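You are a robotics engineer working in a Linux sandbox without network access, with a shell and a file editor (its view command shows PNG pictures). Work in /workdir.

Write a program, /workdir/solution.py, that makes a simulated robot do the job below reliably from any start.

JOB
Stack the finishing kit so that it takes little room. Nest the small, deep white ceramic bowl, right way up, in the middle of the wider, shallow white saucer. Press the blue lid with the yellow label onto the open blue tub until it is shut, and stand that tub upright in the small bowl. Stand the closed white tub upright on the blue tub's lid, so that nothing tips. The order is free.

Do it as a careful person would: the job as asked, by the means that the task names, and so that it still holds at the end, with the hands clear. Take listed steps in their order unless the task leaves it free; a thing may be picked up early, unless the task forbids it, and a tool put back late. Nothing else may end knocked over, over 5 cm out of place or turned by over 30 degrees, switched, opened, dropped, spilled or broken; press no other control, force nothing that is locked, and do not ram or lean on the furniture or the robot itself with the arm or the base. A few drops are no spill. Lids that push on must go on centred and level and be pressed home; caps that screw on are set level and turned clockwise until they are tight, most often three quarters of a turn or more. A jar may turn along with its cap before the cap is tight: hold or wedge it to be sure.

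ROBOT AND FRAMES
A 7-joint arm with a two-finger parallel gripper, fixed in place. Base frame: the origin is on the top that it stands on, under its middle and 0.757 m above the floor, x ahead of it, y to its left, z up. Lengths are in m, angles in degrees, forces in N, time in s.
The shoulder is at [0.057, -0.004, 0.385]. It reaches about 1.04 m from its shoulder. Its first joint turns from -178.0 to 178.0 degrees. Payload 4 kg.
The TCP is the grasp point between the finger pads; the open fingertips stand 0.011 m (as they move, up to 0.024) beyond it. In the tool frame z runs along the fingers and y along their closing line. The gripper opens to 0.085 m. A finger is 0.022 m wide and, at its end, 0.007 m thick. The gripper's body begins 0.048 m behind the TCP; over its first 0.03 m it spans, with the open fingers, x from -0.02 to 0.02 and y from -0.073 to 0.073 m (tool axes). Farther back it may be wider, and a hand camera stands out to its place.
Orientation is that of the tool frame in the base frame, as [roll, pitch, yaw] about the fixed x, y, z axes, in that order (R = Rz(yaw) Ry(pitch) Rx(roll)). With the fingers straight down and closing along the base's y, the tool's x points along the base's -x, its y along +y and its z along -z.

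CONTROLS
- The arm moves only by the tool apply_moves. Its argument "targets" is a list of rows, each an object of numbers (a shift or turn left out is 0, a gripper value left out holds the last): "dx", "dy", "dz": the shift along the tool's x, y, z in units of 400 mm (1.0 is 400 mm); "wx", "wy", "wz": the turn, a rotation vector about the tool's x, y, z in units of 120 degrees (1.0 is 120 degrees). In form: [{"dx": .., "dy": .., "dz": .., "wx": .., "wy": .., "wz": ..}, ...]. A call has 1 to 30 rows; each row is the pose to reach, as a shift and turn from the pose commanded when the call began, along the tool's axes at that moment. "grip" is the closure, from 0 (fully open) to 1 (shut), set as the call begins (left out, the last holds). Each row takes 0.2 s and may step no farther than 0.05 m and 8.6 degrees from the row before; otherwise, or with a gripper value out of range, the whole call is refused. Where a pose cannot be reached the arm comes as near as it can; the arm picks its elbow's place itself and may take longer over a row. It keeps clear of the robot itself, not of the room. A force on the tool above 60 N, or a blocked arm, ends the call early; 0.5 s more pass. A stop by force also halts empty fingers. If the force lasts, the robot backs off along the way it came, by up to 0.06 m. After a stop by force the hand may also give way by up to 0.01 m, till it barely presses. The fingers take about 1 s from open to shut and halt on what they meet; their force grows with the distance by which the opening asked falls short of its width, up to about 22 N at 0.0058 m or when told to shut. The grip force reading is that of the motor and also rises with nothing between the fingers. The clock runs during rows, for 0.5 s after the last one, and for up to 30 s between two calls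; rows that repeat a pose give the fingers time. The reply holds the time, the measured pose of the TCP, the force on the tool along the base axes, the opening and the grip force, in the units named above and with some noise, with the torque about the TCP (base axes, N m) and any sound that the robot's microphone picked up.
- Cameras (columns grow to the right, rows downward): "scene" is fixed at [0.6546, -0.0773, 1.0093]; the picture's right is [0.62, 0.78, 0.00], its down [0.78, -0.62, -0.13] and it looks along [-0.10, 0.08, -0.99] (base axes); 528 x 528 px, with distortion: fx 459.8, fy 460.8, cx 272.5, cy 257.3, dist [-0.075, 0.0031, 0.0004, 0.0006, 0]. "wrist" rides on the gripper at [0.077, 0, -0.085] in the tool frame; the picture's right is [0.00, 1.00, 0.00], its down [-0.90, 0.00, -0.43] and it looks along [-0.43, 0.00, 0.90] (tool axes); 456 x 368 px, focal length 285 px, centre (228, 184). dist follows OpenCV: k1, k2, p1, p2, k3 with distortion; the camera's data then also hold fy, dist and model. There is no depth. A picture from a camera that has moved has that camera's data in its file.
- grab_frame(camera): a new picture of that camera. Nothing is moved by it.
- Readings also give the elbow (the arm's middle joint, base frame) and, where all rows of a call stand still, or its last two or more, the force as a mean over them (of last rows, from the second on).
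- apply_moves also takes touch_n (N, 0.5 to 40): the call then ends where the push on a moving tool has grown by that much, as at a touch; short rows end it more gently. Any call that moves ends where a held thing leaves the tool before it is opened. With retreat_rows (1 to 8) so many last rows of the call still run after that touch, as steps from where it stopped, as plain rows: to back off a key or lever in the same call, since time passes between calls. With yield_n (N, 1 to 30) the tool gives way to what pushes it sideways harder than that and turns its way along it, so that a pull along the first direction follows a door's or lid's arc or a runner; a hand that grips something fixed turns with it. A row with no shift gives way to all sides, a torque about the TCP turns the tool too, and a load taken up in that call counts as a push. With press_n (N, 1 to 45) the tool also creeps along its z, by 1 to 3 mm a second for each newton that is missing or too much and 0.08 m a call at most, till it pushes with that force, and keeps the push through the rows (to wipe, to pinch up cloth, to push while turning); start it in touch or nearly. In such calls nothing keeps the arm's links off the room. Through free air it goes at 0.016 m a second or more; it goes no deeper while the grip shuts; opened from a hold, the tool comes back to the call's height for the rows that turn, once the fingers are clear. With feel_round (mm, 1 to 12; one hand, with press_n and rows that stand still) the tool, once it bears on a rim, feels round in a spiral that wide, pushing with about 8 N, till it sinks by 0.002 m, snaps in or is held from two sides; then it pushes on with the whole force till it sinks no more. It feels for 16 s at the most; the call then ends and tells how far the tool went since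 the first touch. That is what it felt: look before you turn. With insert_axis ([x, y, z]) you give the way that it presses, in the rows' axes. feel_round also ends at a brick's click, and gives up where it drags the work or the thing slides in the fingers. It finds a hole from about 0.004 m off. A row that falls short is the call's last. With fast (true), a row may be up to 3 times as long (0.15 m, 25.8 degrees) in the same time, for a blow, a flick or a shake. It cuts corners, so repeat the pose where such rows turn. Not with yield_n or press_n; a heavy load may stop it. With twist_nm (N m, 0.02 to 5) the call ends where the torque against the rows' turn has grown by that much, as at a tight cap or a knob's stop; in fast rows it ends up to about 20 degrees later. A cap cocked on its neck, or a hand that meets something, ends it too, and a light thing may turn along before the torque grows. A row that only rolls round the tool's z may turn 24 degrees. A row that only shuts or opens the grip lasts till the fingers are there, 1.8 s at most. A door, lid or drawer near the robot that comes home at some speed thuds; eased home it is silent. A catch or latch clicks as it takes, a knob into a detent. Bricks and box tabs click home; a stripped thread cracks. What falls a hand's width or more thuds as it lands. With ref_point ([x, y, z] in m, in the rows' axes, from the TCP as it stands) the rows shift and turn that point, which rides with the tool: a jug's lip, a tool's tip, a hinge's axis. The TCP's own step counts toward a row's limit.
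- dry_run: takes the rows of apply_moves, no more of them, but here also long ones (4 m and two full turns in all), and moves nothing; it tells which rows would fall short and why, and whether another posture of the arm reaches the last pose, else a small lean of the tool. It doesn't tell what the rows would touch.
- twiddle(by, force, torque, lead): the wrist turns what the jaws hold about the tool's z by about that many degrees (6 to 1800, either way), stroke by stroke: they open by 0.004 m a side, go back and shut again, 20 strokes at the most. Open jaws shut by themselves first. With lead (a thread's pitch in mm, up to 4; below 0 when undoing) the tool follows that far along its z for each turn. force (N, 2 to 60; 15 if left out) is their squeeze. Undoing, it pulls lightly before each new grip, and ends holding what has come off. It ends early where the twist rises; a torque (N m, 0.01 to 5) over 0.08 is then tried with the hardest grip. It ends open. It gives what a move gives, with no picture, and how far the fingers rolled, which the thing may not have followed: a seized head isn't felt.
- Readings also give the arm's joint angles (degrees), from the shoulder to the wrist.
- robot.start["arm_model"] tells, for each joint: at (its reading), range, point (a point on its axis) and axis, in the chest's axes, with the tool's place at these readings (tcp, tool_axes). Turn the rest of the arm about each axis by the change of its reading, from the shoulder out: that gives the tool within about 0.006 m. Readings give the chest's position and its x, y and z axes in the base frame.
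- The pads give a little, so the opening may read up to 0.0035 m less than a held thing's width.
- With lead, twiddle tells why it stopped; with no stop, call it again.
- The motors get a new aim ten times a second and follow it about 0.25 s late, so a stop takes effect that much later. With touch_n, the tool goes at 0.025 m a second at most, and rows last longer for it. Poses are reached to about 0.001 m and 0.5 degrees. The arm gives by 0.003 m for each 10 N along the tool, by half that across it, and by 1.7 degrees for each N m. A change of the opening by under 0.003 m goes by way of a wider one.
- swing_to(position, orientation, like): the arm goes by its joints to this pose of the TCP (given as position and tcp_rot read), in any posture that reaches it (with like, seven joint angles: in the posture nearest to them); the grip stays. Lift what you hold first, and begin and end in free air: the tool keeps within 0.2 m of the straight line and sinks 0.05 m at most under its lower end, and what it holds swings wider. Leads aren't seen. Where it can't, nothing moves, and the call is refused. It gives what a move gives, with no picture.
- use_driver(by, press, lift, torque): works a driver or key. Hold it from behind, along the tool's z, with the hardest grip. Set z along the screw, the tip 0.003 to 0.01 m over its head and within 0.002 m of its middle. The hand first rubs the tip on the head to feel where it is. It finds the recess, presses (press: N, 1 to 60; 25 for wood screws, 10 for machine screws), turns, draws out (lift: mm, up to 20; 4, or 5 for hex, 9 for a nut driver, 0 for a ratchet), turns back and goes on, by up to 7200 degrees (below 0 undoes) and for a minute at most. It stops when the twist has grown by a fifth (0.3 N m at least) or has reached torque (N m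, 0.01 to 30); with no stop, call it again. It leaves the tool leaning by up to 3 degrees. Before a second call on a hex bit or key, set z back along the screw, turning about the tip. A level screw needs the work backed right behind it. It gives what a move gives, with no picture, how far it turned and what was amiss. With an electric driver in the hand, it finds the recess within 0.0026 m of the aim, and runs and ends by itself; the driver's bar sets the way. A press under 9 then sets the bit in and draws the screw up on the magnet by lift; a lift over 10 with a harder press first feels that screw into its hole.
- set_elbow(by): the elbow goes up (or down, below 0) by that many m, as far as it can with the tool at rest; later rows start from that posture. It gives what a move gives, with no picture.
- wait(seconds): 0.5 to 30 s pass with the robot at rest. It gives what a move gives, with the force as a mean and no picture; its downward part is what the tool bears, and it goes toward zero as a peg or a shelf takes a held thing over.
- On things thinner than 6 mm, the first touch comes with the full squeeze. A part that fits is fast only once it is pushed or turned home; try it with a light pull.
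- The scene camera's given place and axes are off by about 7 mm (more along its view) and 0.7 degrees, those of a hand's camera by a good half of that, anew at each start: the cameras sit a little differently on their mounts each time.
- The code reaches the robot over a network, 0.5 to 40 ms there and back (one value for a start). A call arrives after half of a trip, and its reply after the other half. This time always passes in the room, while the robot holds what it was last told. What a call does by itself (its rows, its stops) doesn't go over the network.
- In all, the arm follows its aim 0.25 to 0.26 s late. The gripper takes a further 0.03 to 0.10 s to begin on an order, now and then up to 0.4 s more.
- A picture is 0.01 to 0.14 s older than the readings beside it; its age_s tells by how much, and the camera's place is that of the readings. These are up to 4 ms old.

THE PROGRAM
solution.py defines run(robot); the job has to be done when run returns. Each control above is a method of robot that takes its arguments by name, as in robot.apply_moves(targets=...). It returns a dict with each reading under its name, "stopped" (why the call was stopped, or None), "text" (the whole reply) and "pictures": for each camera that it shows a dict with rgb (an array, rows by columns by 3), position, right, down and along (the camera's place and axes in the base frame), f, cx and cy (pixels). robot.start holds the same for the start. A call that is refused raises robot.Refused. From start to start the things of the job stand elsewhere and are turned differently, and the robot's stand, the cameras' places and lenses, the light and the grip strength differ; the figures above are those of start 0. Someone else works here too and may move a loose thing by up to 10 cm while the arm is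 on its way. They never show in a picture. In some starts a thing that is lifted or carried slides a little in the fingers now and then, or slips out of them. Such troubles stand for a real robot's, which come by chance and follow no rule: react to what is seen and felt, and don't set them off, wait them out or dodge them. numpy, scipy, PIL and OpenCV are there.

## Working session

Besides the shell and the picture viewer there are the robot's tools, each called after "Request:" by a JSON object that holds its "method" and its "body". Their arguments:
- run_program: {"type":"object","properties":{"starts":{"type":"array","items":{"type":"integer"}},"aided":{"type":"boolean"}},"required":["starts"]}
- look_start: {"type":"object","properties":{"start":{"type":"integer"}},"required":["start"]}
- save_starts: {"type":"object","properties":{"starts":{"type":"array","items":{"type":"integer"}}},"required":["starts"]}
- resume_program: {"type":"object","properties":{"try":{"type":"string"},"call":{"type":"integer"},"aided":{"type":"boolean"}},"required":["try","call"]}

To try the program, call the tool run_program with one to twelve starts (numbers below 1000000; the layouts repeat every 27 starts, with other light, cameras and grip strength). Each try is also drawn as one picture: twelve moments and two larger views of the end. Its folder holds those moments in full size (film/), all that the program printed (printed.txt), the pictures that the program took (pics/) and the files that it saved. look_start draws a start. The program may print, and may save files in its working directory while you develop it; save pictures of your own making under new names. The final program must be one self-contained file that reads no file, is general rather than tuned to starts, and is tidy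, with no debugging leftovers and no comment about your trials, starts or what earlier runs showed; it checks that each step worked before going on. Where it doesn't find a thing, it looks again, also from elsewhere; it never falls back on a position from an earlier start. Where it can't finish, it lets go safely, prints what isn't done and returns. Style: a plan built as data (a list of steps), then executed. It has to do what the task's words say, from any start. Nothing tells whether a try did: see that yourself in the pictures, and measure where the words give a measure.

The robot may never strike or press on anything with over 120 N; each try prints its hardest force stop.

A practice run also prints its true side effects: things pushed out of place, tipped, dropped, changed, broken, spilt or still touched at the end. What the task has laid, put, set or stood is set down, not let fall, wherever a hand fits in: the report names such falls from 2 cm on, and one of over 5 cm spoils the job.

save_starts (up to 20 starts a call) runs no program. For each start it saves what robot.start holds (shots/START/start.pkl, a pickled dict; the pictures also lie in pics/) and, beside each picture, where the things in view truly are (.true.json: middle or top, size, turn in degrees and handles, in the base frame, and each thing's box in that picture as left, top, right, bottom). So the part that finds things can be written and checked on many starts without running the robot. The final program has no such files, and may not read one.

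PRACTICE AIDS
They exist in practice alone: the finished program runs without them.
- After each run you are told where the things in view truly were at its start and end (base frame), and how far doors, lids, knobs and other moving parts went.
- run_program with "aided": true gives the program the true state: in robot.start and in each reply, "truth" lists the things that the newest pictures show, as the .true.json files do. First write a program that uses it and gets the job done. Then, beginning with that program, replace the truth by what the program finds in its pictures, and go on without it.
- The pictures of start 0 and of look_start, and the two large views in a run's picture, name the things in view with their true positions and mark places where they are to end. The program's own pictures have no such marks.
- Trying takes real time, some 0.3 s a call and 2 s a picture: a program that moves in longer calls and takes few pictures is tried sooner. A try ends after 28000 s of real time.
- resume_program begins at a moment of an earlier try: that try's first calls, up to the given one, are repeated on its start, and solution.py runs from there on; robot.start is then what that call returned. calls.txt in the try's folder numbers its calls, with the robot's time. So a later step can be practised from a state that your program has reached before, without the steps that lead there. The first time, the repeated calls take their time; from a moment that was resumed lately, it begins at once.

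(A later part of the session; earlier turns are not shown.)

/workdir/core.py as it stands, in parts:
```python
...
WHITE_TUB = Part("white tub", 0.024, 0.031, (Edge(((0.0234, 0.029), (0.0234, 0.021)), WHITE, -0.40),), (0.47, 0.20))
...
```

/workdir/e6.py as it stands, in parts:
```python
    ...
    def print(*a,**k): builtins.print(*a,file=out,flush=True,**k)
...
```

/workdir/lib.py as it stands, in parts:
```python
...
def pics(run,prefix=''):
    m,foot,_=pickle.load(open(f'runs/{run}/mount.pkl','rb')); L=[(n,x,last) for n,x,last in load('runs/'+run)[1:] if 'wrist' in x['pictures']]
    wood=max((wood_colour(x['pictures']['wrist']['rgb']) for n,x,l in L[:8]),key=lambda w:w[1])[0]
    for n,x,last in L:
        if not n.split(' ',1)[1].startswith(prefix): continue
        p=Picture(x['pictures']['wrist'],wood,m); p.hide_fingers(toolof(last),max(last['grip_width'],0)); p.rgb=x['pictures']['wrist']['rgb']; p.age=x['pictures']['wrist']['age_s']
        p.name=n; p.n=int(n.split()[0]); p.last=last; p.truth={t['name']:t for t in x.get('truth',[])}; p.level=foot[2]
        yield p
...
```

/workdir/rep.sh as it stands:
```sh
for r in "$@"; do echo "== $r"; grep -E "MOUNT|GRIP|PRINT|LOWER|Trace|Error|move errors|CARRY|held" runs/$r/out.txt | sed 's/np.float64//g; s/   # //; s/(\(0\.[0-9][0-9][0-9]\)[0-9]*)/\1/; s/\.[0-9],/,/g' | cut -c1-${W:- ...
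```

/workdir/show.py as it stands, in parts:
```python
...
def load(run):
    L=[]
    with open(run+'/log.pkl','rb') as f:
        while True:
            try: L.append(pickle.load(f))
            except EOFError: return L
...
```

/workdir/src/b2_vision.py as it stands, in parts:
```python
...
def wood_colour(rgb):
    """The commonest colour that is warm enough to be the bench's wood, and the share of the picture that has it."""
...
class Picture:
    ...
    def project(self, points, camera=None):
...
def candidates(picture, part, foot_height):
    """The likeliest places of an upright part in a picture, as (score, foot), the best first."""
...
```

```bash
cd /workdir && grep -vE "^   # [0-9]+ (locate|calibrate) .*XX" runs/013_start118/out.txt | sed 's/np.float64//g; s/   # //' | cut -c1-190 | sed -n 18,200p
```

```text
47 peek small bowl [625.7, -22.2, 50.0] tilt 1.6 err [-0.0, -0.9, 0.0] tt 1 [(0.87, 0.62), (0.93, 0.64), (0.74, 0.64), (0.73, 0.62), (0.28, 0.64), (0.22, 0.68), (0.74, 0.64), (0.23, 0.83)]
47 peek saucer [678.0, -23.6, 0.1] tilt 0.0 err [1.0, -0.6, 0.1] tt 0 [(1.0, 0.61)]
47 held [-0.6, 0.5, 0.0] turned [-0.7  0.   0. ] err [0.1, -1.1, -0.4] tt 1
49 LOWER True ((0.044994535829978866), 2) off seat [0.9, 0.0, -0.1] snap False
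58 locate small bowl [679.6, -19.5, 8.8] tilt 0.4 err [0.5, -1.5, 0.8] tt 0 [(1.0, 1.0)]
58 glance saucer [677.8, -20.2, 0.1] tilt 0.0 err [0.8, -1.2, 0.1] tt 0 [(1.0, 1.0)]
58 DONE? nest the small bowl in the saucer True
64 locate blue lid [671.0, 169.0, 1.0] tilt 0.6 err [0.9, -1.0, 1.0] tt 0 [(0.99, 1.0)]
64 DONE? press the lid onto the blue tub False
70 locate open blue tub [694.0, 228.8, 1.5] tilt 0.3 err [1.0, -1.2, 1.0] tt 0 [(0.99, 1.0), (0.99, 1.0)]
70 GRIP blue lid lean 3 swing 20 [[0.29, 35.47], [0.0, 19.85]]
73 relook blue lid [670.7, 169.0, 0.1] tilt 0.0 err [0.7, -1.0, 0.1] tt 0 [(0.99, 1.0), (0.96, 1.0)]
75 relook blue lid [670.6, 168.9, 0.1] tilt 0.0 err [0.6, -1.1, 0.1] tt 0 [(0.96, 1.0)]
77 relook blue lid [670.7, 169.1, 0.1] tilt 0.0 err [0.7, -0.9, 0.1] tt 0 [(0.97, 1.0)]
82 CARRY z [54.3, 51.1, 61.9] bend 22.5
83 peek blue lid [645.3, 210.6, 36.7] tilt 0.4 err [0.3, -1.4, -0.3] tt 0 [(0.98, 0.9), (0.97, 0.91), (0.88, 0.91)]
83 peek open blue tub NONE [(0.01, 1.0), (0.31, 0.43)]
83 held [0.0, 0.1, 0.6] turned [ 0.   0.2 -0. ] err [0.4, -1.4, -0.2] tt 0
83 PRINT Trying again: the open blue tub is no longer where it was.
93 locate blue lid [655.0, 168.0, 2.9] tilt 0.4 err [1.0, -0.9, 2.9] tt 0 [(0.97, 1.0)]
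93 DONE? press the lid onto the blue tub False
99 locate open blue tub [757.3, 166.0, 0.6] tilt 0.5 err [0.4, -0.9, 0.1] tt 0 [(0.99, 1.0), (1.0, 1.0)]
105 locate open blue tub [757.3, 165.8, 0.0] tilt 0.6 err [0.3, -1.1, -0.5] tt 0 [(0.97, 1.0)]
105 GRIP blue lid lean 0 swing 0 [[0.0, 15.78], [0.0, 13.39]]
108 relook blue lid [654.6, 168.2, 0.1] tilt 0.0 err [0.6, -0.8, 0.1] tt 0 [(0.97, 1.0), (0.92, 1.0)]
110 relook blue lid [654.4, 168.3, 0.1] tilt 0.0 err [0.4, -0.7, 0.1] tt 0 [(0.95, 1.0)]
112 relook blue lid [654.5, 168.3, 0.1] tilt 0.0 err [0.5, -0.7, 0.1] tt 0 [(0.94, 1.0)]
116 CARRY z [37.6, 39.9, 56.9] bend -0.0
117 peek blue lid [706.8, 153.7, 32.6] tilt 0.2 err [0.8, -1.3, -0.4] tt 0 [(0.92, 0.91), (0.89, 0.92), (0.93, 0.91)]
117 peek open blue tub [757.5, 166.4, 0.1] tilt 0.0 err [0.5, -0.6, -0.4] tt 0 [(0.9, 1.0)]
117 held [-0.0, -0.2, 0.4] turned [ 0.2  0.1 -0. ] err [0.9, -1.3, -0.2] tt 0
119 LOWER True ((0.020164203032845978), 2) off seat [0.2, -0.3, -0.1] snap False
120 LOWER True (0.027, 18, 0.001) off seat [3.1, 0.6, -1.3] snap True
129 locate blue lid [761.2, 166.6, 15.7] tilt 1.1 err [1.2, -1.3, 0.7] tt 0 [(0.99, 1.0)]
129 DONE? press the lid onto the blue tub True
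135 locate shut blue tub [761.2, 166.4, -0.0] tilt 0.9 err [1.1, -1.2, -0.0] tt 0 [(0.99, 1.0)]
135 DONE? stand the blue tub in the bowl False
141 locate small bowl [679.4, -19.4, 9.2] tilt 0.4 err [0.3, -1.4, 1.2] tt 0 [(0.98, 1.0), (0.94, 1.0)]
141 glance saucer [677.7, -20.3, 0.1] tilt 0.0 err [0.7, -1.3, 0.1] tt 0 [(1.0, 1.0)]
141 DONE? nest the small bowl in the saucer True
141 GRIP shut blue tub lean 0 swing 10 [[0.15, 23.38], [0.0, -1.8]]
144 relook shut blue tub [761.3, 166.9, 0.1] tilt 0.0 err [1.3, -1.1, 0.1] tt 0 [(0.99, 1.0)]
146 relook shut blue tub [760.8, 166.7, 0.1] tilt 0.0 err [0.8, -1.3, 0.1] tt 0 [(0.92, 1.0)]
148 relook shut blue tub [760.7, 166.6, 0.1] tilt 0.0 err [0.7, -1.4, 0.1] tt 0 [(0.86, 1.0)]
153 CARRY z [72.3, 74.0, 61.3, 53.5, 62.6, 53.9, 81.2, 93.7] bend -101.1
154 peek shut blue tub [628.4, -18.0, 59.6] tilt 0.5 err [0.4, -1.2, -0.4] tt 0 [(0.91, 0.9), (0.91, 0.9), (0.85, 0.9), (0.85, 0.9), (0.36, 0.94), (0.23, 0.99), (0.85, 0.9)]
154 peek small bowl [679.4, -19.4, 8.1] tilt 0.0 err [0.4, -1.4, 0.1] tt 0 [(0.98, 0.76)]
154 held [0.1, -0.5, 0.5] turned [0.6 0.  0. ] err [0.1, -1.2, -0.8] tt 0
156 LOWER True ((0.04704554154707896), 2) off seat [0.6, 0.3, -0.3] snap True
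165 locate shut blue tub [680.7, -18.9, 18.1] tilt 1.3 err [0.7, -0.3, 2.1] tt 0 [(0.97, 1.0)]
165 glance small bowl [679.5, -19.3, 8.1] tilt 0.0 err [0.5, -1.3, 0.1] tt 0 [(1.0, 1.0)]
165 DONE? stand the blue tub in the bowl True
171 locate white tub NONE [(0.0, 0.0), (0.14, 0.33), (0.0, 0.0), (0.0, 0.0)]
181 locate white tub NONE [(0.0, 0.0), (0.12, 0.38), (0.0, 0.0), (0.12, 0.38)]
187 locate white tub NONE [(0.24, 1.0), (0.1, 1.0), (0.24, 1.0), (0.1, 1.0)]
193 locate white tub [519.3, 331.1, -3.2] tilt 0.7 err [139.5, 331.3, -3.2] tt 0 [(0.53, 0.33), (0.17, 0.56), (0.53, 0.33), (0.17, 0.57)]
199 locate white tub NONE [(0.4, 1.0), (0.21, 1.0), (0.39, 1.0), (0.19, 1.0)]
205 locate white tub [682.1, -21.4, 2.8] tilt 1.5 err [302.5, -21.9, 2.8] tt 0 [(0.72, 0.62), (0.42, 1.0), (0.72, 0.62), (0.42, 1.0)]
211 locate white tub [680.6, -19.0, 8.0] tilt 0.3 err [300.5, -19.1, 8.0] tt 0 [(0.0, 0.0), (0.97, 1.0)]
211 DONE? stand the white tub on the blue tub False
211 GRIP white tub lean 0 swing 0 [[0.0, -1.76], [0.0, -1.74]]
214 relook white tub [679.6, -19.2, 8.0] tilt 0.3 err [299.6, -19.3, 8.0] tt 0 [(0.9, 1.0)]
216 relook white tub [679.4, -19.4, 8.0] tilt 0.3 err [299.4, -19.5, 8.0] tt 0 [(0.78, 1.0), (0.28, 0.9)]
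217 PRINT Trying again: the fingers met something on the way down to the white tub.
226 locate white tub [682.6, -21.3, 9.6] tilt 0.1 err [302.6, -21.2, 9.6] tt 0 [(0.0, 0.0), (0.97, 1.0)]
226 DONE? stand the white tub on the blue tub False
226 GRIP white tub lean 0 swing 0 [[0.0, -1.96], [0.0, -1.74]]
229 relook white tub [682.3, -21.8, 9.6] tilt 0.1 err [302.3, -21.7, 9.6] tt 0 [(0.86, 1.0)]
231 relook white tub [682.1, -21.9, 9.6] tilt 0.1 err [302.1, -21.9, 9.6] tt 0 [(0.88, 1.0)]
232 PRINT Trying again: the fingers met something on the way down to the white tub.
241 locate white tub [683.1, -23.4, 9.7] tilt 0.4 err [303.1, -23.3, 9.7] tt 0 [(0.0, 0.0), (0.99, 1.0)]
241 DONE? stand the white tub on the blue tub False
241 GRIP white tub lean 0 swing 0 [[0.0, -2.16], [0.0, -1.74]]
244 relook white tub [682.6, -23.7, 9.7] tilt 0.4 err [302.5, -23.5, 9.7] tt 0 [(0.88, 1.0)]
246 relook white tub [682.5, -24.0, 9.7] tilt 0.4 err [302.5, -23.9, 9.7] tt 0 [(0.81, 1.0), (0.31, 0.93)]
247 PRINT Trying again: the fingers met something on the way down to the white tub.
256 locate white tub [684.4, -15.0, 7.0] tilt 0.4 err [304.4, -14.9, 7.0] tt 0 [(0.79, 1.0), (0.0, 0.0), (0.0, 0.0), (0.0, 0.0)]
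256 DONE? stand the white tub on the blue tub False
256 GRIP white tub lean 0 swing 0 [[0.0, -1.38], [0.0, -1.74]]
259 relook white tub [683.0, -15.1, 7.0] tilt 0.4 err [303.0, -14.9, 7.0] tt 0 [(0.82, 1.0)]
261 relook white tub [682.5, -14.6, 7.0] tilt 0.4 err [302.4, -14.4, 7.0] tt 0 [(0.61, 1.0)]
262 PRINT Trying again: the fingers met something on the way down to the white tub.
271 locate white tub [684.7, -15.5, 9.7] tilt 0.1 err [304.8, -15.6, 9.7] tt 0 [(0.0, 0.0), (0.9, 1.0)]
271 DONE? stand the white tub on the blue tub False
271 GRIP white tub lean 0 swing 0 [[0.0, -1.42], [0.0, -1.74]]
274 relook white tub [684.5, -15.8, 9.7] tilt 0.1 err [304.5, -15.9, 9.7] tt 0 [(0.83, 1.0)]
276 relook white tub [684.3, -15.9, 9.7] tilt 0.1 err [304.3, -15.9, 9.7] tt 0 [(0.79, 1.0)]
277 PRINT Trying again: the fingers met something on the way down to the white tub.
286 locate white tub [684.2, -17.5, 9.8] tilt 0.3 err [304.1, -17.3, 9.8] tt 0 [(0.0, 0.0), (0.89, 1.0)]
286 DONE? stand the white tub on the blue tub False
286 GRIP white tub lean 0 swing 0 [[0.0, -1.6], [0.0, -1.74]]
289 relook white tub [683.7, -17.9, 9.8] tilt 0.3 err [303.7, -17.8, 9.8] tt 0 [(0.9, 1.0)]
291 relook white tub [683.8, -17.8, 9.8] tilt 0.3 err [303.7, -17.6, 9.8] tt 0 [(0.72, 1.0)]
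292 PRINT Trying again: the fingers met something on the way down to the white tub.
301 locate white tub NONE [(0.0, 0.0), (0.0, 0.0)]
311 locate white tub NONE [(0.0, 0.0), (0.14, 1.0), (0.0, 0.0), (0.14, 1.0)]
317 locate white tub NONE [(0.4, 0.28), (0.4, 0.14), (0.4, 0.28), (0.4, 0.14)]
324 locate white tub NONE [(0.39, 0.62), (0.33, 0.43), (0.39, 0.62), (0.33, 0.43)]
330 locate white tub NONE [(0.0, 0.0), (0.27, 0.67), (0.0, 0.0), (0.27, 0.67)]
336 locate white tub NONE [(0.42, 1.0), (0.35, 0.71), (0.43, 1.0), (0.39, 0.71)]
342 locate white tub NONE [(0.0, 0.0), (0.35, 1.0), (0.0, 0.0), (0.33, 1.0)]
348 locate white tub NONE [(0.0, 0.0), (0.0, 0.0)]
354 locate white tub NONE [(0.0, 0.01), (0.0, 0.03)]
354 PRINT Giving up: the white tub was not found standing upright.
355 PRINT Not done: stand the white tub on the blue tub.
355 move errors mean [0.2, -0.1, -0.1, 0.2] std [0.6, 0.4, 0.6, 0.1] cpu 110 clock 602.2
```

View /workdir/runs/013_start118/film.png

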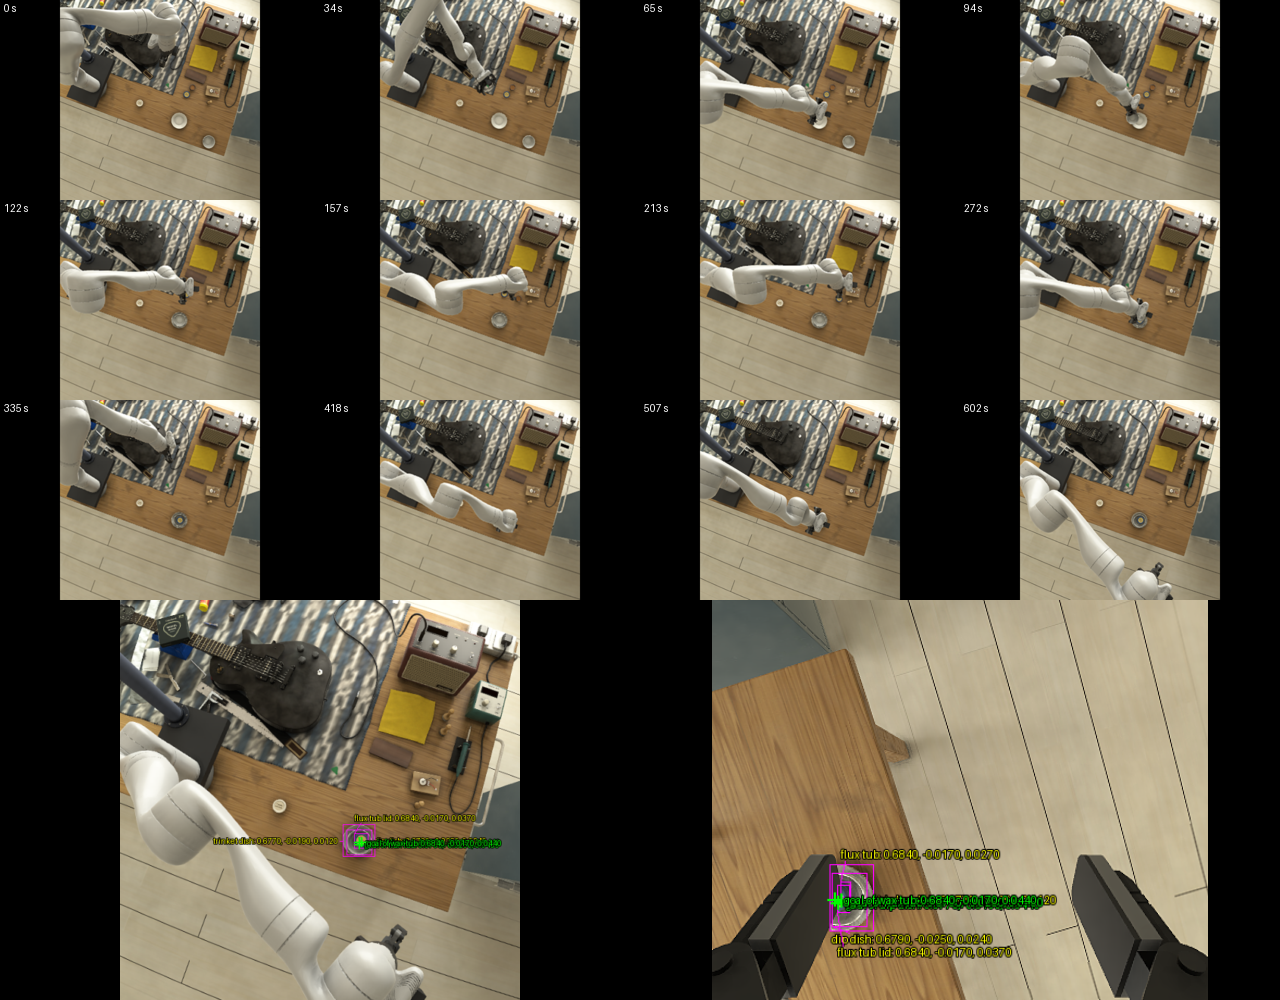

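```bash
cd /workdir && cat lib.py show.py; sed -n 160,200p runs/013_start118/trace.txt | grep -v '#' | cut -c1-200 | head -5; grep -nE "^(16[6-9]|17[0-9]|18[0-9]) " runs/013_start118/trace.txt | cut -c1-200
```

```text
from core import *
from show import load,sheet
import pickle,sys,glob,time
def toolof(last): return Pose(last['position'],turn('xyz',last['tcp_rot']))
def pics(run,prefix=''):
    m,foot,_=pickle.load(open(f'runs/{run}/mount.pkl','rb')); L=[(n,x,last) for n,x,last in load('runs/'+run)[1:] if 'wrist' in x['pictures']]
    wood=max((wood_colour(x['pictures']['wrist']['rgb']) for n,x,l in L[:8]),key=lambda w:w[1])[0]
    for n,x,last in L:
        if not n.split(' ',1)[1].startswith(prefix): continue
        p=Picture(x['pictures']['wrist'],wood,m); p.hide_fingers(toolof(last),max(last['grip_width'],0)); p.rgb=x['pictures']['wrist']['rgb']; p.age=x['pictures']['wrist']['age_s']
        p.name=n; p.n=int(n.split()[0]); p.last=last; p.truth={t['name']:t for t in x.get('truth',[])}; p.level=foot[2]
        yield p
def pairs(run):
    P=list(pics(run,'survey')); return list(zip(P[::3],P[1::3],P[2::3]))
import pickle,sys,numpy as np,cv2
from PIL import Image
def sheet(ims,cols,out,scale=1):
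    ims=[cv2.resize(i,None,fx=scale,fy=scale,interpolation=cv2.INTER_AREA if scale<1 else cv2.INTER_CUBIC) for i in ims]
    h=max(i.shape[0] for i in ims);w=max(i.shape[1] for i in ims)
    S=np.zeros((h*((len(ims)+cols-1)//cols),w*cols,3),np.uint8)
    for k,i in enumerate(ims): S[h*(k//cols):h*(k//cols)+i.shape[0],w*(k%cols):w*(k%cols)+i.shape[1]]=i
    Image.fromarray(S).save(out)
def load(run):
    L=[]
    with open(run+'/log.pkl','rb') as f:
        while True:
            try: L.append(pickle.load(f))
            except EOFError: return L
if __name__=='__main__':
    L=load(sys.argv[1]); names=sys.argv[2:]; ims=[]; seen=set()
    for n,x,last in L[1:]:
        tag=n.split(' ',1)[1]
        if (tag in names and tag not in seen) or n.split(' ')[0] in names:
            seen.add(tag)
            i=list(x['pictures'].values())[0]['rgb'].copy(); cv2.putText(i,n,(5,15),0,.5,(255,0,0),1); ims.append(i)
    sheet(ims,min(3,len(ims)),'v/a.png')
116 apply t197.2 [0.7069, 0.1545, 0.057] F [-0.2, 0.5, 0.2] w 0.0485  q [0, 75, -37, 50, 40, 64, -18] 
117 pic wrist peek open blue tub
118 apply t200.1 [0.7575, 0.1677, 0.0575] F [-0.8, 0.0, 0.5] w 0.0485  q [7, 83, -37, 24, 38, 76, -8] 
119 apply t202.5 [0.7577, 0.1669, 0.0407] F [-0.4, -0.1, -0.4] w 0.0485 {'touch_n': 2} q [7, 85, -36, 23, 38, 75, -8] ['stopped in row 9: the force on the tool changed by as much as was asked; the com
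120 apply t206.3 [0.7606, 0.1678, 0.0395] F [-0.2, 0.4, 2.3] w 0.0485 {'touch_n': 18} q [7, 85, -36, 22, 37, 75, -8] ['heard: snap', 'stopped in row 16: the force on the tool changed by as much as was
235:166 apply t283.0 [0.3798, 0.0309, 0.2174] F [-0.5, -0.1, -0.7] w 0.0852  q [-25, 18, -38, 135, 37, 21, -43] 
236:167 pic wrist survey white tub
237:168 apply t284.6 [0.3794, 0.0133, 0.2171] F [-0.3, 0.4, 0.2] w 0.0852  q [-30, 18, -39, 135, 36, 21, -38] 
238:169 pic wrist survey white tub
239:170 apply t286.4 [0.3797, -0.019, 0.217] F [0.0, 0.3, -0.3] w 0.0852  q [-38, 18, -41, 135, 35, 21, -30] 
240:171 pic wrist survey white tub
242:172 pic scene spots white tub
243:173 apply t293.8 [0.3801, -0.0186, 0.3797] F [0.2, -0.3, 0.4] w 0.0852  q [-71, -7, -58, 115, -10, 56, 18] 
244:174 swing t298.0 [0.3185, -0.4277, 0.3803] F [0.3, -0.9, 0.4] w 0.0852  q [-42, 7, 18, 114, -9, 23, 9] 
245:175 pic scene spots white tub
246:176 apply t304.1 [0.3793, 0.0304, 0.2138] F [0.5, 0.0, 0.5] w 0.0852  q [0, 14, -7, 136, 12, 17, -18] 
247:177 pic wrist survey white tub
248:178 apply t305.7 [0.3796, 0.0121, 0.2141] F [-0.1, 0.8, 0.2] w 0.0852  q [-5, 14, -9, 136, 10, 17, -12] 
249:179 pic wrist survey white tub
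250:180 apply t307.5 [0.3808, -0.0188, 0.215] F [-0.1, -0.5, -0.2] w 0.0852  q [-14, 15, -12, 136, 8, 17, -3] 
251:181 pic wrist survey white tub
253:182 apply t314.0 [0.3396, 0.1848, 0.2152] F [-0.2, 0.3, -0.4] w 0.0852  q [25, 15, -10, 136, 18, 13, -23] 
254:183 pic wrist survey white tub
255:184 apply t315.6 [0.3484, 0.1702, 0.2152] F [0.4, -0.7, -0.1] w 0.0852  q [20, 15, -12, 136, 17, 13, -18] 
256:185 pic wrist survey white tub
257:186 apply t317.4 [0.3638, 0.1423, 0.2163] F [-1.2, -0.1, 0.2] w 0.0852  q [9, 15, -17, 136, 15, 13, -10] 
258:187 pic wrist survey white tub
260:188 apply t324.1 [0.6021, 0.0315, 0.3432] F [-0.2, 0.5, 0.1] w 0.0852  q [-5, 22, -12, 95, 9, 41, -10] 
261:189 pic wrist survey white tub
```

```bash
cd /workdir && python3 show.py runs/013_start118 167 171 175 181 205 211
```

```text
(no output)
```

View /workdir/v/a.png

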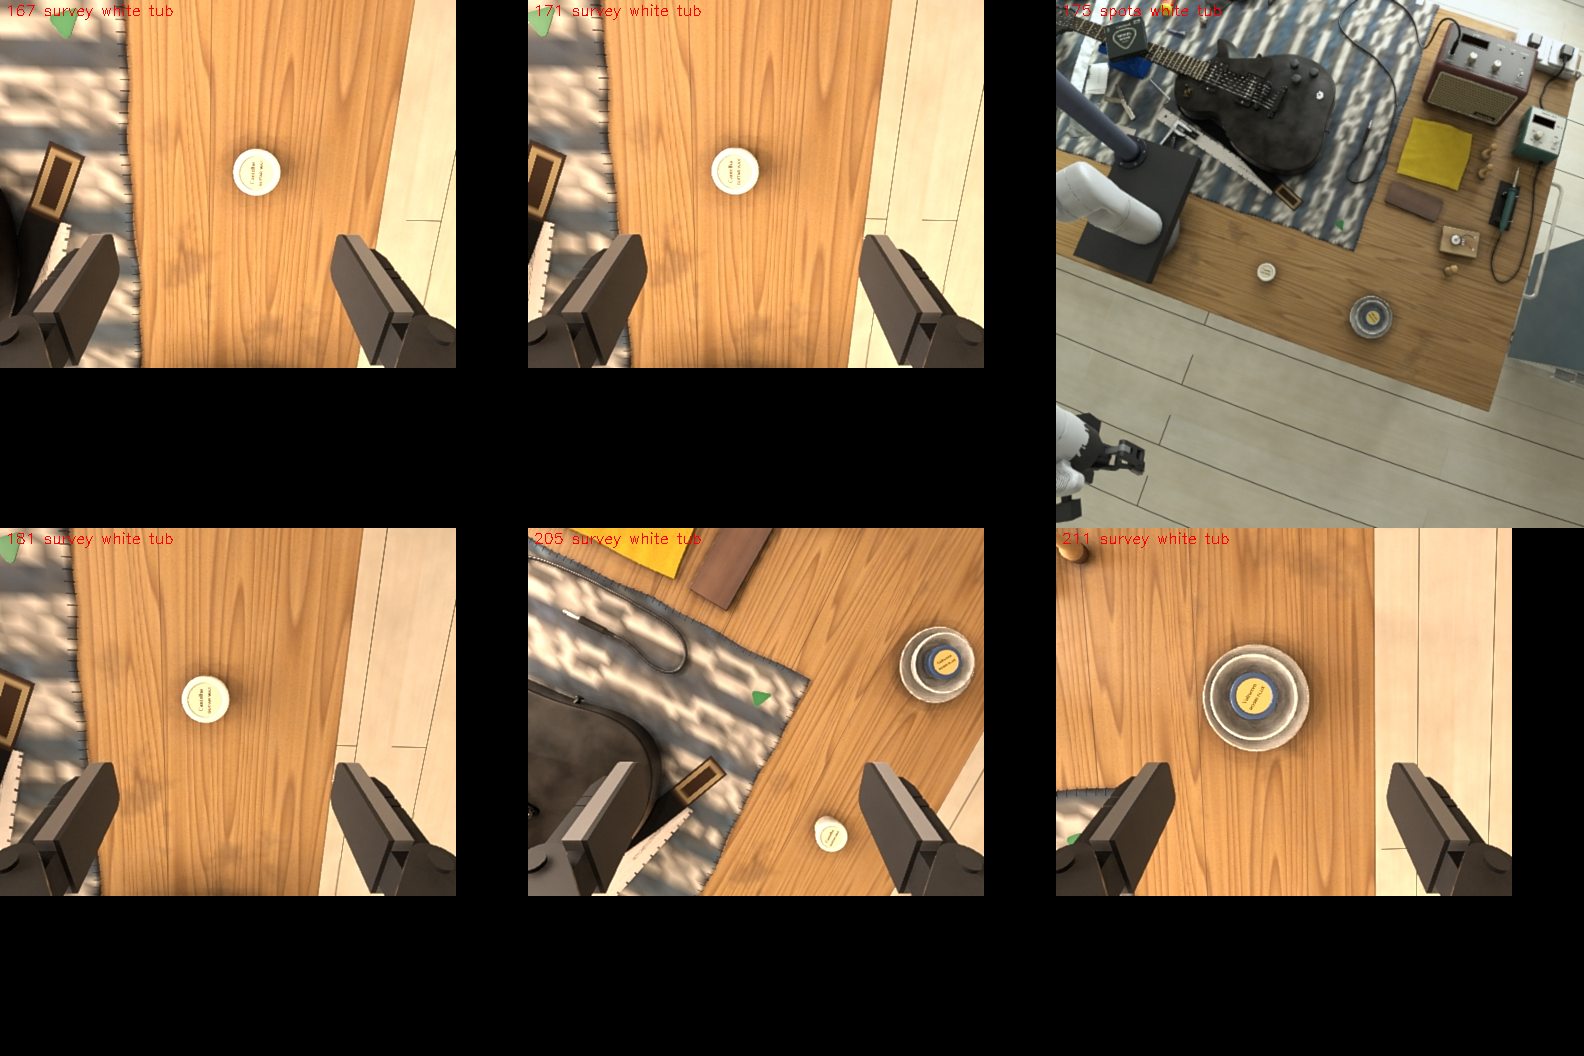

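```bash
cd /workdir && cat > t16.py <<'E'
from lib import *
run='013_start118'
L=[(n,x,last) for n,x,last in load('runs/'+run)[1:] if 'wrist' in x['pictures']]
for n,x,l in L[:60:3]: print(n, wood_colour(x['pictures']['wrist']['rgb']))
for p in pics(run,'survey white'):
    if p.n in (167,177,207):
        print(p.n,[(round(s,2),f.round(3)) for s,f in candidates(p,WHITE_TUB,p.level)])
        uv=p.project(np.array([.38,0,.031])).astype(int) if p.n<200 else p.project(np.array([.68,-.019,.041])).astype(int)
        print(p.rgb[uv[1]-12:uv[1]+12,uv[0]-12:uv[0]+12].mean((0,1)), p.colours[uv[1]-12:uv[1]+12,uv[0]-12:uv[0]+12].mean((0,1)), p.rgb[uv[1]+50:uv[1]+70,uv[0]-12:uv[0]+12].mean((0,1)),p.colours[uv[1]+50:uv[1]+70,uv[0]-12:uv[0]+12].mean((0,1)))
E
python3 t16.py
```

```text
4 survey blue lid (array([ 5.0196457 , -0.86020136, -0.35611916], dtype=float32), 0.6512919527078566)
10 calibrate  (array([ 4.8675284 , -0.888639  , -0.36150217], dtype=float32), 0.7056636155606407)
16 calibrate  (array([ 4.9900684 , -0.8606019 , -0.35464573], dtype=float32), 0.7935259344012204)
22 calibrate  (array([ 4.9244714 , -0.87107325, -0.35854816], dtype=float32), 0.6804204805491991)
28 survey small bowl (array([ 4.9731064 , -0.8306184 , -0.34945965], dtype=float32), 0.6292191075514875)
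34 survey saucer (array([ 5.0159106 , -0.8649974 , -0.35667515], dtype=float32), 0.6324847444698704)
41 relook small bowl (array([ 4.92761   , -0.87821245, -0.3682208 ], dtype=float32), 0.6212099542334096)
54 survey small bowl (array([ 5.0494847 , -0.86322165, -0.35594988], dtype=float32), 0.6724351639969489)
60 survey blue lid (array([ 4.961908  , -0.86728334, -0.3579402 ], dtype=float32), 0.6605167810831426)
66 survey open blue tub (array([ 4.999334  , -0.86396503, -0.35914087], dtype=float32), 0.5960383295194508)
73 relook blue lid (array([ 4.970878 , -0.8837676, -0.3610134], dtype=float32), 0.7501430205949656)
79 pick blue lid (array([ 4.854018  , -0.8880477 , -0.36384344], dtype=float32), 0.777436117467582)
91 survey blue lid (array([ 4.9566364 , -0.8706026 , -0.35914087], dtype=float32), 0.6541523646071701)
97 survey open blue tub (array([ 4.964992 , -0.8669448, -0.3598194], dtype=float32), 0.6242133867276888)
103 survey open blue tub (array([ 4.952697  , -0.872488  , -0.36121035], dtype=float32), 0.8001048817696415)
110 relook blue lid (array([ 4.9244714 , -0.88481426, -0.3629055 ], dtype=float32), 0.8485173531655225)
117 peek open blue tub (array([ 4.86014   , -0.88583136, -0.36384344], dtype=float32), 0.8313072082379863)
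129 survey blue lid (array([ 4.9353576 , -0.87546873, -0.36202955], dtype=float32), 0.8378623188405797)
135 survey shut blue tub (array([ 4.95064   , -0.87469673, -0.3617897 ], dtype=float32), 0.8368373379099924)
141 survey small bowl (array([ 5.0308375 , -0.8644657 , -0.35667515], dtype=float32), 0.6079805491990846)
167 [(0.44, array([0.375, 0.24 , 0.   ])), (0.37, array([0.353, 0.251, 0.   ])), (0.37, array([0.292, 0.19 , 0.   ])), (0.35, array([0.36 , 0.159, 0.   ]))]
[248.71701389 242.78819444 199.77430556] [0.46448532 0.63753974 0.32734638] [248.76875    175.0625      99.83333333] [ 0.14165512 -0.02070498  0.01187405]
177 [(0.47, array([0.372, 0.231, 0.   ])), (0.38, array([0.399, 0.23 , 0.   ])), (0.37, array([ 0.382, -0.001,  0.   ])), (0.37, array([0.292, 0.191, 0.   ]))]
[247.10590278 240.91493056 192.75347222] [0.44650248 0.60831016 0.3252157 ] [242.84791667 168.52916667  95.91041667] [ 0.1086855  -0.03497595 -0.00119629]
207 [(0.46, array([0.813, 0.219, 0.   ])), (0.39, array([0.532, 0.143, 0.   ])), (0.37, array([ 0.68 , -0.019,  0.   ])), (0.29, array([ 0.704, -0.001,  0.   ]))]
[245.96180556 217.515625   112.56076389] [0.23710272 0.08904549 0.22915451] [202.65416667 148.52708333  98.07916667] [-0.00784263  0.11433894  0.04092238]
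```

```bash
cd /workdir && sed 's/np.float64//g; s/   # //' runs/013_start123/out.txt | cut -c1-200 | sed -n 10,75p
```

```text
28 locate small bowl [865.5, -128.1, -2.2] tilt 0.3 err [0.5, -1.1, 0.8] tt 0 [(0.99, 1.0)]
28 DONE? nest the small bowl in the saucer False
34 locate saucer [757.3, -309.6, -2.7] tilt 0.3 err [0.2, -0.6, 0.3] tt 0 [(0.97, 1.0), (1.0, 1.0)]
34 GRIP small bowl lean 30 swing 10 [[0.15, 0.96], [0.0, -23.94]]
37 relook small bowl [865.8, -127.9, -2.9] tilt 0.0 err [0.8, -0.9, 0.1] tt 0 [(1.0, 1.0), (1.0, 0.85)]
39 relook small bowl [865.6, -128.1, -2.9] tilt 0.0 err [0.6, -1.1, 0.1] tt 0 [(1.0, 0.78)]
41 relook small bowl [865.8, -128.3, -2.9] tilt 0.0 err [0.8, -1.3, 0.1] tt 0 [(1.0, 0.74)]
46 CARRY z [78.6, 79.7, 69.0, 79.7, 81.9, 81.9, 80.1, 81.9] bend 31.7
47 peek small bowl NONE [(1.0, 0.61), (1.0, 0.61), (0.35, 0.56), (0.36, 0.54), (0.41, 0.54), (0.41, 0.54), (0.4, 0.88), (0.41, 0.54)]
47 PRINT Trying again: the small bowl has shifted in the fingers.
57 locate small bowl [809.4, -235.4, 1.1] tilt 0.5 err [1.5, 0.6, 0.1] tt 11 [(0.18, 0.92), (0.03, 0.44), (0.88, 1.0)]
57 DONE? nest the small bowl in the saucer False
63 locate saucer [756.6, -310.3, -3.9] tilt 0.3 err [-0.4, -0.3, -0.9] tt 0 [(0.93, 1.0)]
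63 GRIP small bowl lean 6 swing 20 [[0.2, 2.56], [0.5, 25.99]]
66 relook small bowl [810.7, -234.1, 1.1] tilt 0.5 err [2.8, 1.9, 0.1] tt 11 [(0.93, 1.0), (0.64, 0.89), (0.64, 0.89), (0.29, 0.86)]
68 relook small bowl NONE [(0.42, 0.82), (0.41, 0.82)]
68 PRINT Trying again: the small bowl is no longer where it was.
77 locate small bowl [809.2, -235.6, 0.6] tilt 0.5 err [1.3, 0.4, -0.4] tt 11 [(0.68, 1.0), (0.14, 1.0), (0.68, 1.0), (0.17, 1.0)]
77 DONE? nest the small bowl in the saucer False
83 locate saucer [756.6, -310.4, -2.9] tilt 0.3 err [-0.4, -0.4, 0.1] tt 0 [(0.93, 1.0)]
83 GRIP small bowl lean 12 swing 10 [[0.19, -7.46], [0.5, 25.98]]
86 relook small bowl [810.6, -234.4, 0.6] tilt 0.5 err [2.7, 1.7, -0.4] tt 11 [(0.93, 1.0), (0.65, 0.88), (0.65, 0.88), (0.25, 0.99)]
88 relook small bowl [811.4, -234.4, 0.6] tilt 0.5 err [3.5, 1.6, -0.4] tt 11 [(0.58, 0.79), (0.58, 0.79), (0.38, 0.62)]
90 relook small bowl NONE [(0.38, 0.76), (0.38, 0.76)]
90 PRINT Trying again: the small bowl is no longer where it was.
99 locate small bowl [809.0, -235.8, 0.3] tilt 0.7 err [1.2, 0.3, -0.7] tt 11 [(0.76, 1.0), (0.18, 1.0), (0.79, 1.0), (0.19, 1.0)]
99 DONE? nest the small bowl in the saucer False
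105 locate saucer [756.7, -310.4, -3.1] tilt 0.3 err [-0.4, -0.4, -0.1] tt 0 [(0.93, 1.0)]
105 GRIP small bowl lean 9 swing 70 [[0.7, 52.52], [0.5, 25.98]]
108 relook small bowl NONE [(0.93, 1.0), (0.41, 0.88), (0.41, 0.88), (0.4, 0.42)]
108 PRINT Trying again: the small bowl is no longer where it was.
117 locate small bowl [808.9, -236.1, -0.2] tilt 1.0 err [1.1, 0.1, -1.2] tt 11 [(0.75, 1.0), (0.16, 0.93), (0.79, 1.0), (0.17, 1.0)]
117 DONE? nest the small bowl in the saucer False
123 locate saucer [756.7, -310.4, -3.8] tilt 0.3 err [-0.3, -0.4, -0.8] tt 0 [(0.79, 1.0), (0.93, 1.0)]
123 GRIP small bowl lean 9 swing 70 [[0.7, 52.52], [0.5, 25.98]]
126 relook small bowl [809.6, -235.4, -2.9] tilt 0.0 err [1.6, 0.6, -3.9] tt 11 [(0.93, 1.0), (0.52, 0.88), (0.51, 0.88), (0.36, 0.46)]
128 relook small bowl NONE [(0.45, 0.81), (0.45, 0.81)]
128 PRINT Trying again: the small bowl is no longer where it was.
137 locate small bowl [809.1, -235.9, 0.7] tilt 0.7 err [1.2, 0.3, -0.3] tt 11 [(0.72, 1.0), (0.19, 1.0), (0.72, 1.0), (0.19, 1.0)]
137 DONE? nest the small bowl in the saucer False
143 locate saucer [756.7, -310.5, -3.2] tilt 0.5 err [-0.3, -0.4, -0.2] tt 0 [(0.93, 1.0)]
143 GRIP small bowl lean 9 swing 70 [[0.7, 52.52], [0.5, 25.98]]
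146 relook small bowl NONE [(0.93, 1.0), (0.4, 0.88), (0.38, 0.88), (0.45, 0.4)]
146 PRINT Trying again: the small bowl is no longer where it was.
155 locate small bowl [809.4, -236.1, -1.4] tilt 0.8 err [1.5, 0.0, -2.4] tt 11 [(0.6, 1.0), (0.14, 0.94), (0.62, 1.0), (0.15, 1.0)]
155 DONE? nest the small bowl in the saucer False
161 locate saucer [756.6, -310.4, -3.7] tilt 0.3 err [-0.4, -0.3, -0.7] tt 0 [(0.62, 1.0), (0.93, 1.0)]
161 GRIP small bowl lean 6 swing 70 [[0.7, 52.53], [0.5, 25.98]]
164 relook small bowl [809.7, -235.1, -2.9] tilt 0.0 err [1.7, 0.9, -3.9] tt 11 [(0.93, 1.0), (0.48, 0.88), (0.52, 0.88), (0.39, 0.46)]
166 relook small bowl NONE [(0.44, 0.82), (0.44, 0.82)]
166 PRINT Trying again: the small bowl is no longer where it was.
175 locate small bowl [809.0, -235.9, 0.5] tilt 0.8 err [1.2, 0.3, -0.5] tt 11 [(0.71, 1.0), (0.15, 1.0), (0.71, 1.0), (0.15, 1.0)]
175 DONE? nest the small bowl in the saucer False
181 locate saucer [756.7, -310.4, -3.4] tilt 0.3 err [-0.4, -0.4, -0.4] tt 0 [(0.93, 1.0)]
181 GRIP small bowl lean 15 swing 0 [[0.21, -17.48], [0.5, 25.98]]
184 relook small bowl [810.4, -235.0, 0.5] tilt 0.8 err [2.5, 1.1, -0.5] tt 11 [(0.93, 1.0), (0.63, 0.88), (0.63, 0.88), (0.25, 1.0)]
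186 relook small bowl [811.1, -235.1, 0.5] tilt 0.8 err [3.3, 1.1, -0.6] tt 11 [(0.62, 0.81), (0.62, 0.81), (0.34, 0.65)]
188 relook small bowl NONE [(0.47, 0.76), (0.47, 0.76)]
188 PRINT Trying again: the small bowl is no longer where it was.
197 locate small bowl [809.3, -235.8, 1.1] tilt 0.7 err [1.4, 0.3, 0.1] tt 11 [(0.68, 1.0), (0.18, 1.0), (0.68, 1.0), (0.19, 1.0)]
197 DONE? nest the small bowl in the saucer False
203 locate saucer [756.8, -310.4, -2.5] tilt 0.5 err [-0.3, -0.4, 0.5] tt 0 [(0.93, 1.0)]
203 GRIP small bowl lean 9 swing 70 [[0.7, 52.53], [0.5, 25.98]]
206 relook small bowl NONE [(0.93, 1.0), (0.38, 0.88), (0.4, 0.88)]
206 PRINT Trying again: the small bowl is no longer where it was.
215 locate small bowl [809.1, -235.7, 0.0] tilt 0.6 err [1.2, 0.4, -1.0] tt 11 [(0.72, 1.0), (0.1, 1.0), (0.75, 1.0), (0.14, 1.0)]
```

```bash
cd /workdir && grep -E "^(4[1-9]|5[0-3]) " runs/013_start123/trace.txt | cut -c1-260; sed 's/np.float64//g; s/   # //' runs/013_start123/out.txt | cut -c1-200 | sed -n 76,100p; python3 show.py runs/013_start123 43 47 57 66 68 108
```

```text
41 pic wrist relook small bowl
42 apply t81.5 [0.8571, -0.0847, 0.0403] F [-0.3, 0.5, -0.6] w 0.0039 {'grip': 1.0} q [0, 73, 6, 57, 15, 19, -8] 
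43 pic wrist pick small bowl
44 apply t83.7 [0.8569, -0.0845, 0.0522] F [-0.8, 0.2, -1.3] w 0.0039  q [0, 72, 6, 57, 15, 20, -8] 
45 apply t85.5 [0.8577, -0.0846, 0.0775] F [0.3, 0.4, -1.0] w 0.0028  q [0, 69, 5, 58, 15, 22, -7] 
46 apply t89.7 [0.7205, -0.2453, 0.0821] F [-0.2, 0.7, 1.1] w 0.0028  q [-1, 61, 20, 82, 9, 11, -21] 
47 pic wrist peek saucer
48 apply t93.4 [0.8252, -0.1675, 0.0795] F [-0.6, 0.5, 0.6] w 0.0  q [-3, 67, 10, 63, 12, 20, -11] ['stopped in row 11: the held thing left the tool; the commanded pose is now the measured one']
49 apply t95.3 [0.8243, -0.1705, 0.08] F [-0.1, 0.1, 0.4] w 0.0179 {'grip': 0.79} q [-3, 67, 10, 63, 12, 20, -11] 
50 apply t98.5 [0.8241, -0.1698, 0.1387] F [-0.2, 0.2, -0.2] w 0.0179  q [-4, 62, 8, 63, 12, 25, -9] 
51 apply t100.6 [0.7976, -0.1804, 0.2495] F [-0.7, 0.0, 0.0] w 0.0179  q [-14, 55, -2, 50, 3, 53, -3] 
52 apply t102.9 [0.7976, -0.1804, 0.2493] F [-0.1, 0.1, 0.2] w 0.0852 {'grip': 0.0} q [-14, 55, -2, 50, 3, 53, -3] 
53 pic wrist survey small bowl
215 DONE? nest the small bowl in the saucer False
221 locate saucer [756.7, -310.6, -3.2] tilt 0.3 err [-0.3, -0.5, -0.2] tt 0 [(0.78, 1.0), (0.93, 1.0)]
221 GRIP small bowl lean 9 swing 70 [[0.7, 52.53], [0.5, 25.97]]
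224 relook small bowl NONE [(0.93, 1.0), (0.49, 0.88), (0.48, 0.88), (0.38, 0.47)]
224 PRINT Trying again: the small bowl is no longer where it was.
233 locate small bowl [809.0, -235.7, 0.0] tilt 0.9 err [1.2, 0.4, -1.0] tt 11 [(0.69, 1.0), (0.15, 1.0), (0.69, 1.0), (0.15, 1.0)]
233 DONE? nest the small bowl in the saucer False
239 locate saucer [756.6, -310.4, -4.4] tilt 0.3 err [-0.5, -0.3, -1.4] tt 0 [(0.72, 1.0), (0.93, 1.0)]
239 GRIP small bowl lean 12 swing 10 [[0.44, -7.46], [0.5, 25.99]]
242 relook small bowl [810.3, -235.1, -2.9] tilt 0.0 err [2.3, 0.9, -3.9] tt 11 [(0.92, 1.0), (0.56, 0.86), (0.56, 0.86), (0.24, 1.0)]
244 relook small bowl [810.7, -235.0, -2.9] tilt 0.0 err [2.7, 1.0, -3.9] tt 11 [(0.6, 0.81), (0.6, 0.81), (0.36, 0.61)]
246 relook small bowl [810.9, -234.7, -2.9] tilt 0.0 err [2.9, 1.3, -3.9] tt 11 [(0.55, 0.78), (0.55, 0.78)]
251 CARRY z [95.2, 97.5, 89.0, 95.0] bend 15.8
252 peek small bowl [706.4, -287.6, 54.4] tilt 2.7 err [2.0, 0.9, 2.4] tt 6 [(0.52, 0.61), (0.55, 0.61), (0.68, 0.57), (0.65, 0.6), (0.55, 0.61), (0.4, 0.62), (0.68, 0.57), (0.18, 0.9)]
252 peek saucer [756.7, -311.0, -2.9] tilt 0.0 err [-0.3, -1.0, 0.1] tt 0 [(1.0, 0.69)]
252 held [-1.5, -1.7, -2.1] turned [-1.   1.3 -0. ] err [2.3, 1.4, 2.5] tt 6
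254 LOWER True ((0.05344372178517934), 2) off seat [0.9, -0.1, 3.7] snap False
263 locate small bowl [755.6, -312.9, 4.9] tilt 0.8 err [-0.5, -0.1, -0.1] tt 0 [(1.0, 1.0)]
263 glance saucer [756.7, -311.2, -2.9] tilt 0.0 err [-0.3, -1.2, 0.1] tt 0 [(1.0, 1.0)]
263 DONE? nest the small bowl in the saucer True
269 locate blue lid [636.5, -255.3, -3.0] tilt 0.5 err [0.5, -0.4, 0.0] tt 0 [(1.0, 1.0)]
269 DONE? press the lid onto the blue tub False
275 locate open blue tub [614.4, -10.1, -3.8] tilt 0.3 err [0.4, -1.0, -1.3] tt 0 [(1.0, 1.0), (0.97, 1.0)]
275 GRIP blue lid lean 6 swing -10 [[0.12, -33.9], [0.05, -1.03]]
278 relook blue lid [636.3, -255.3, -2.9] tilt 0.0 err [0.3, -0.3, 0.1] tt 0 [(0.97, 1.0), (0.97, 1.0)]
```

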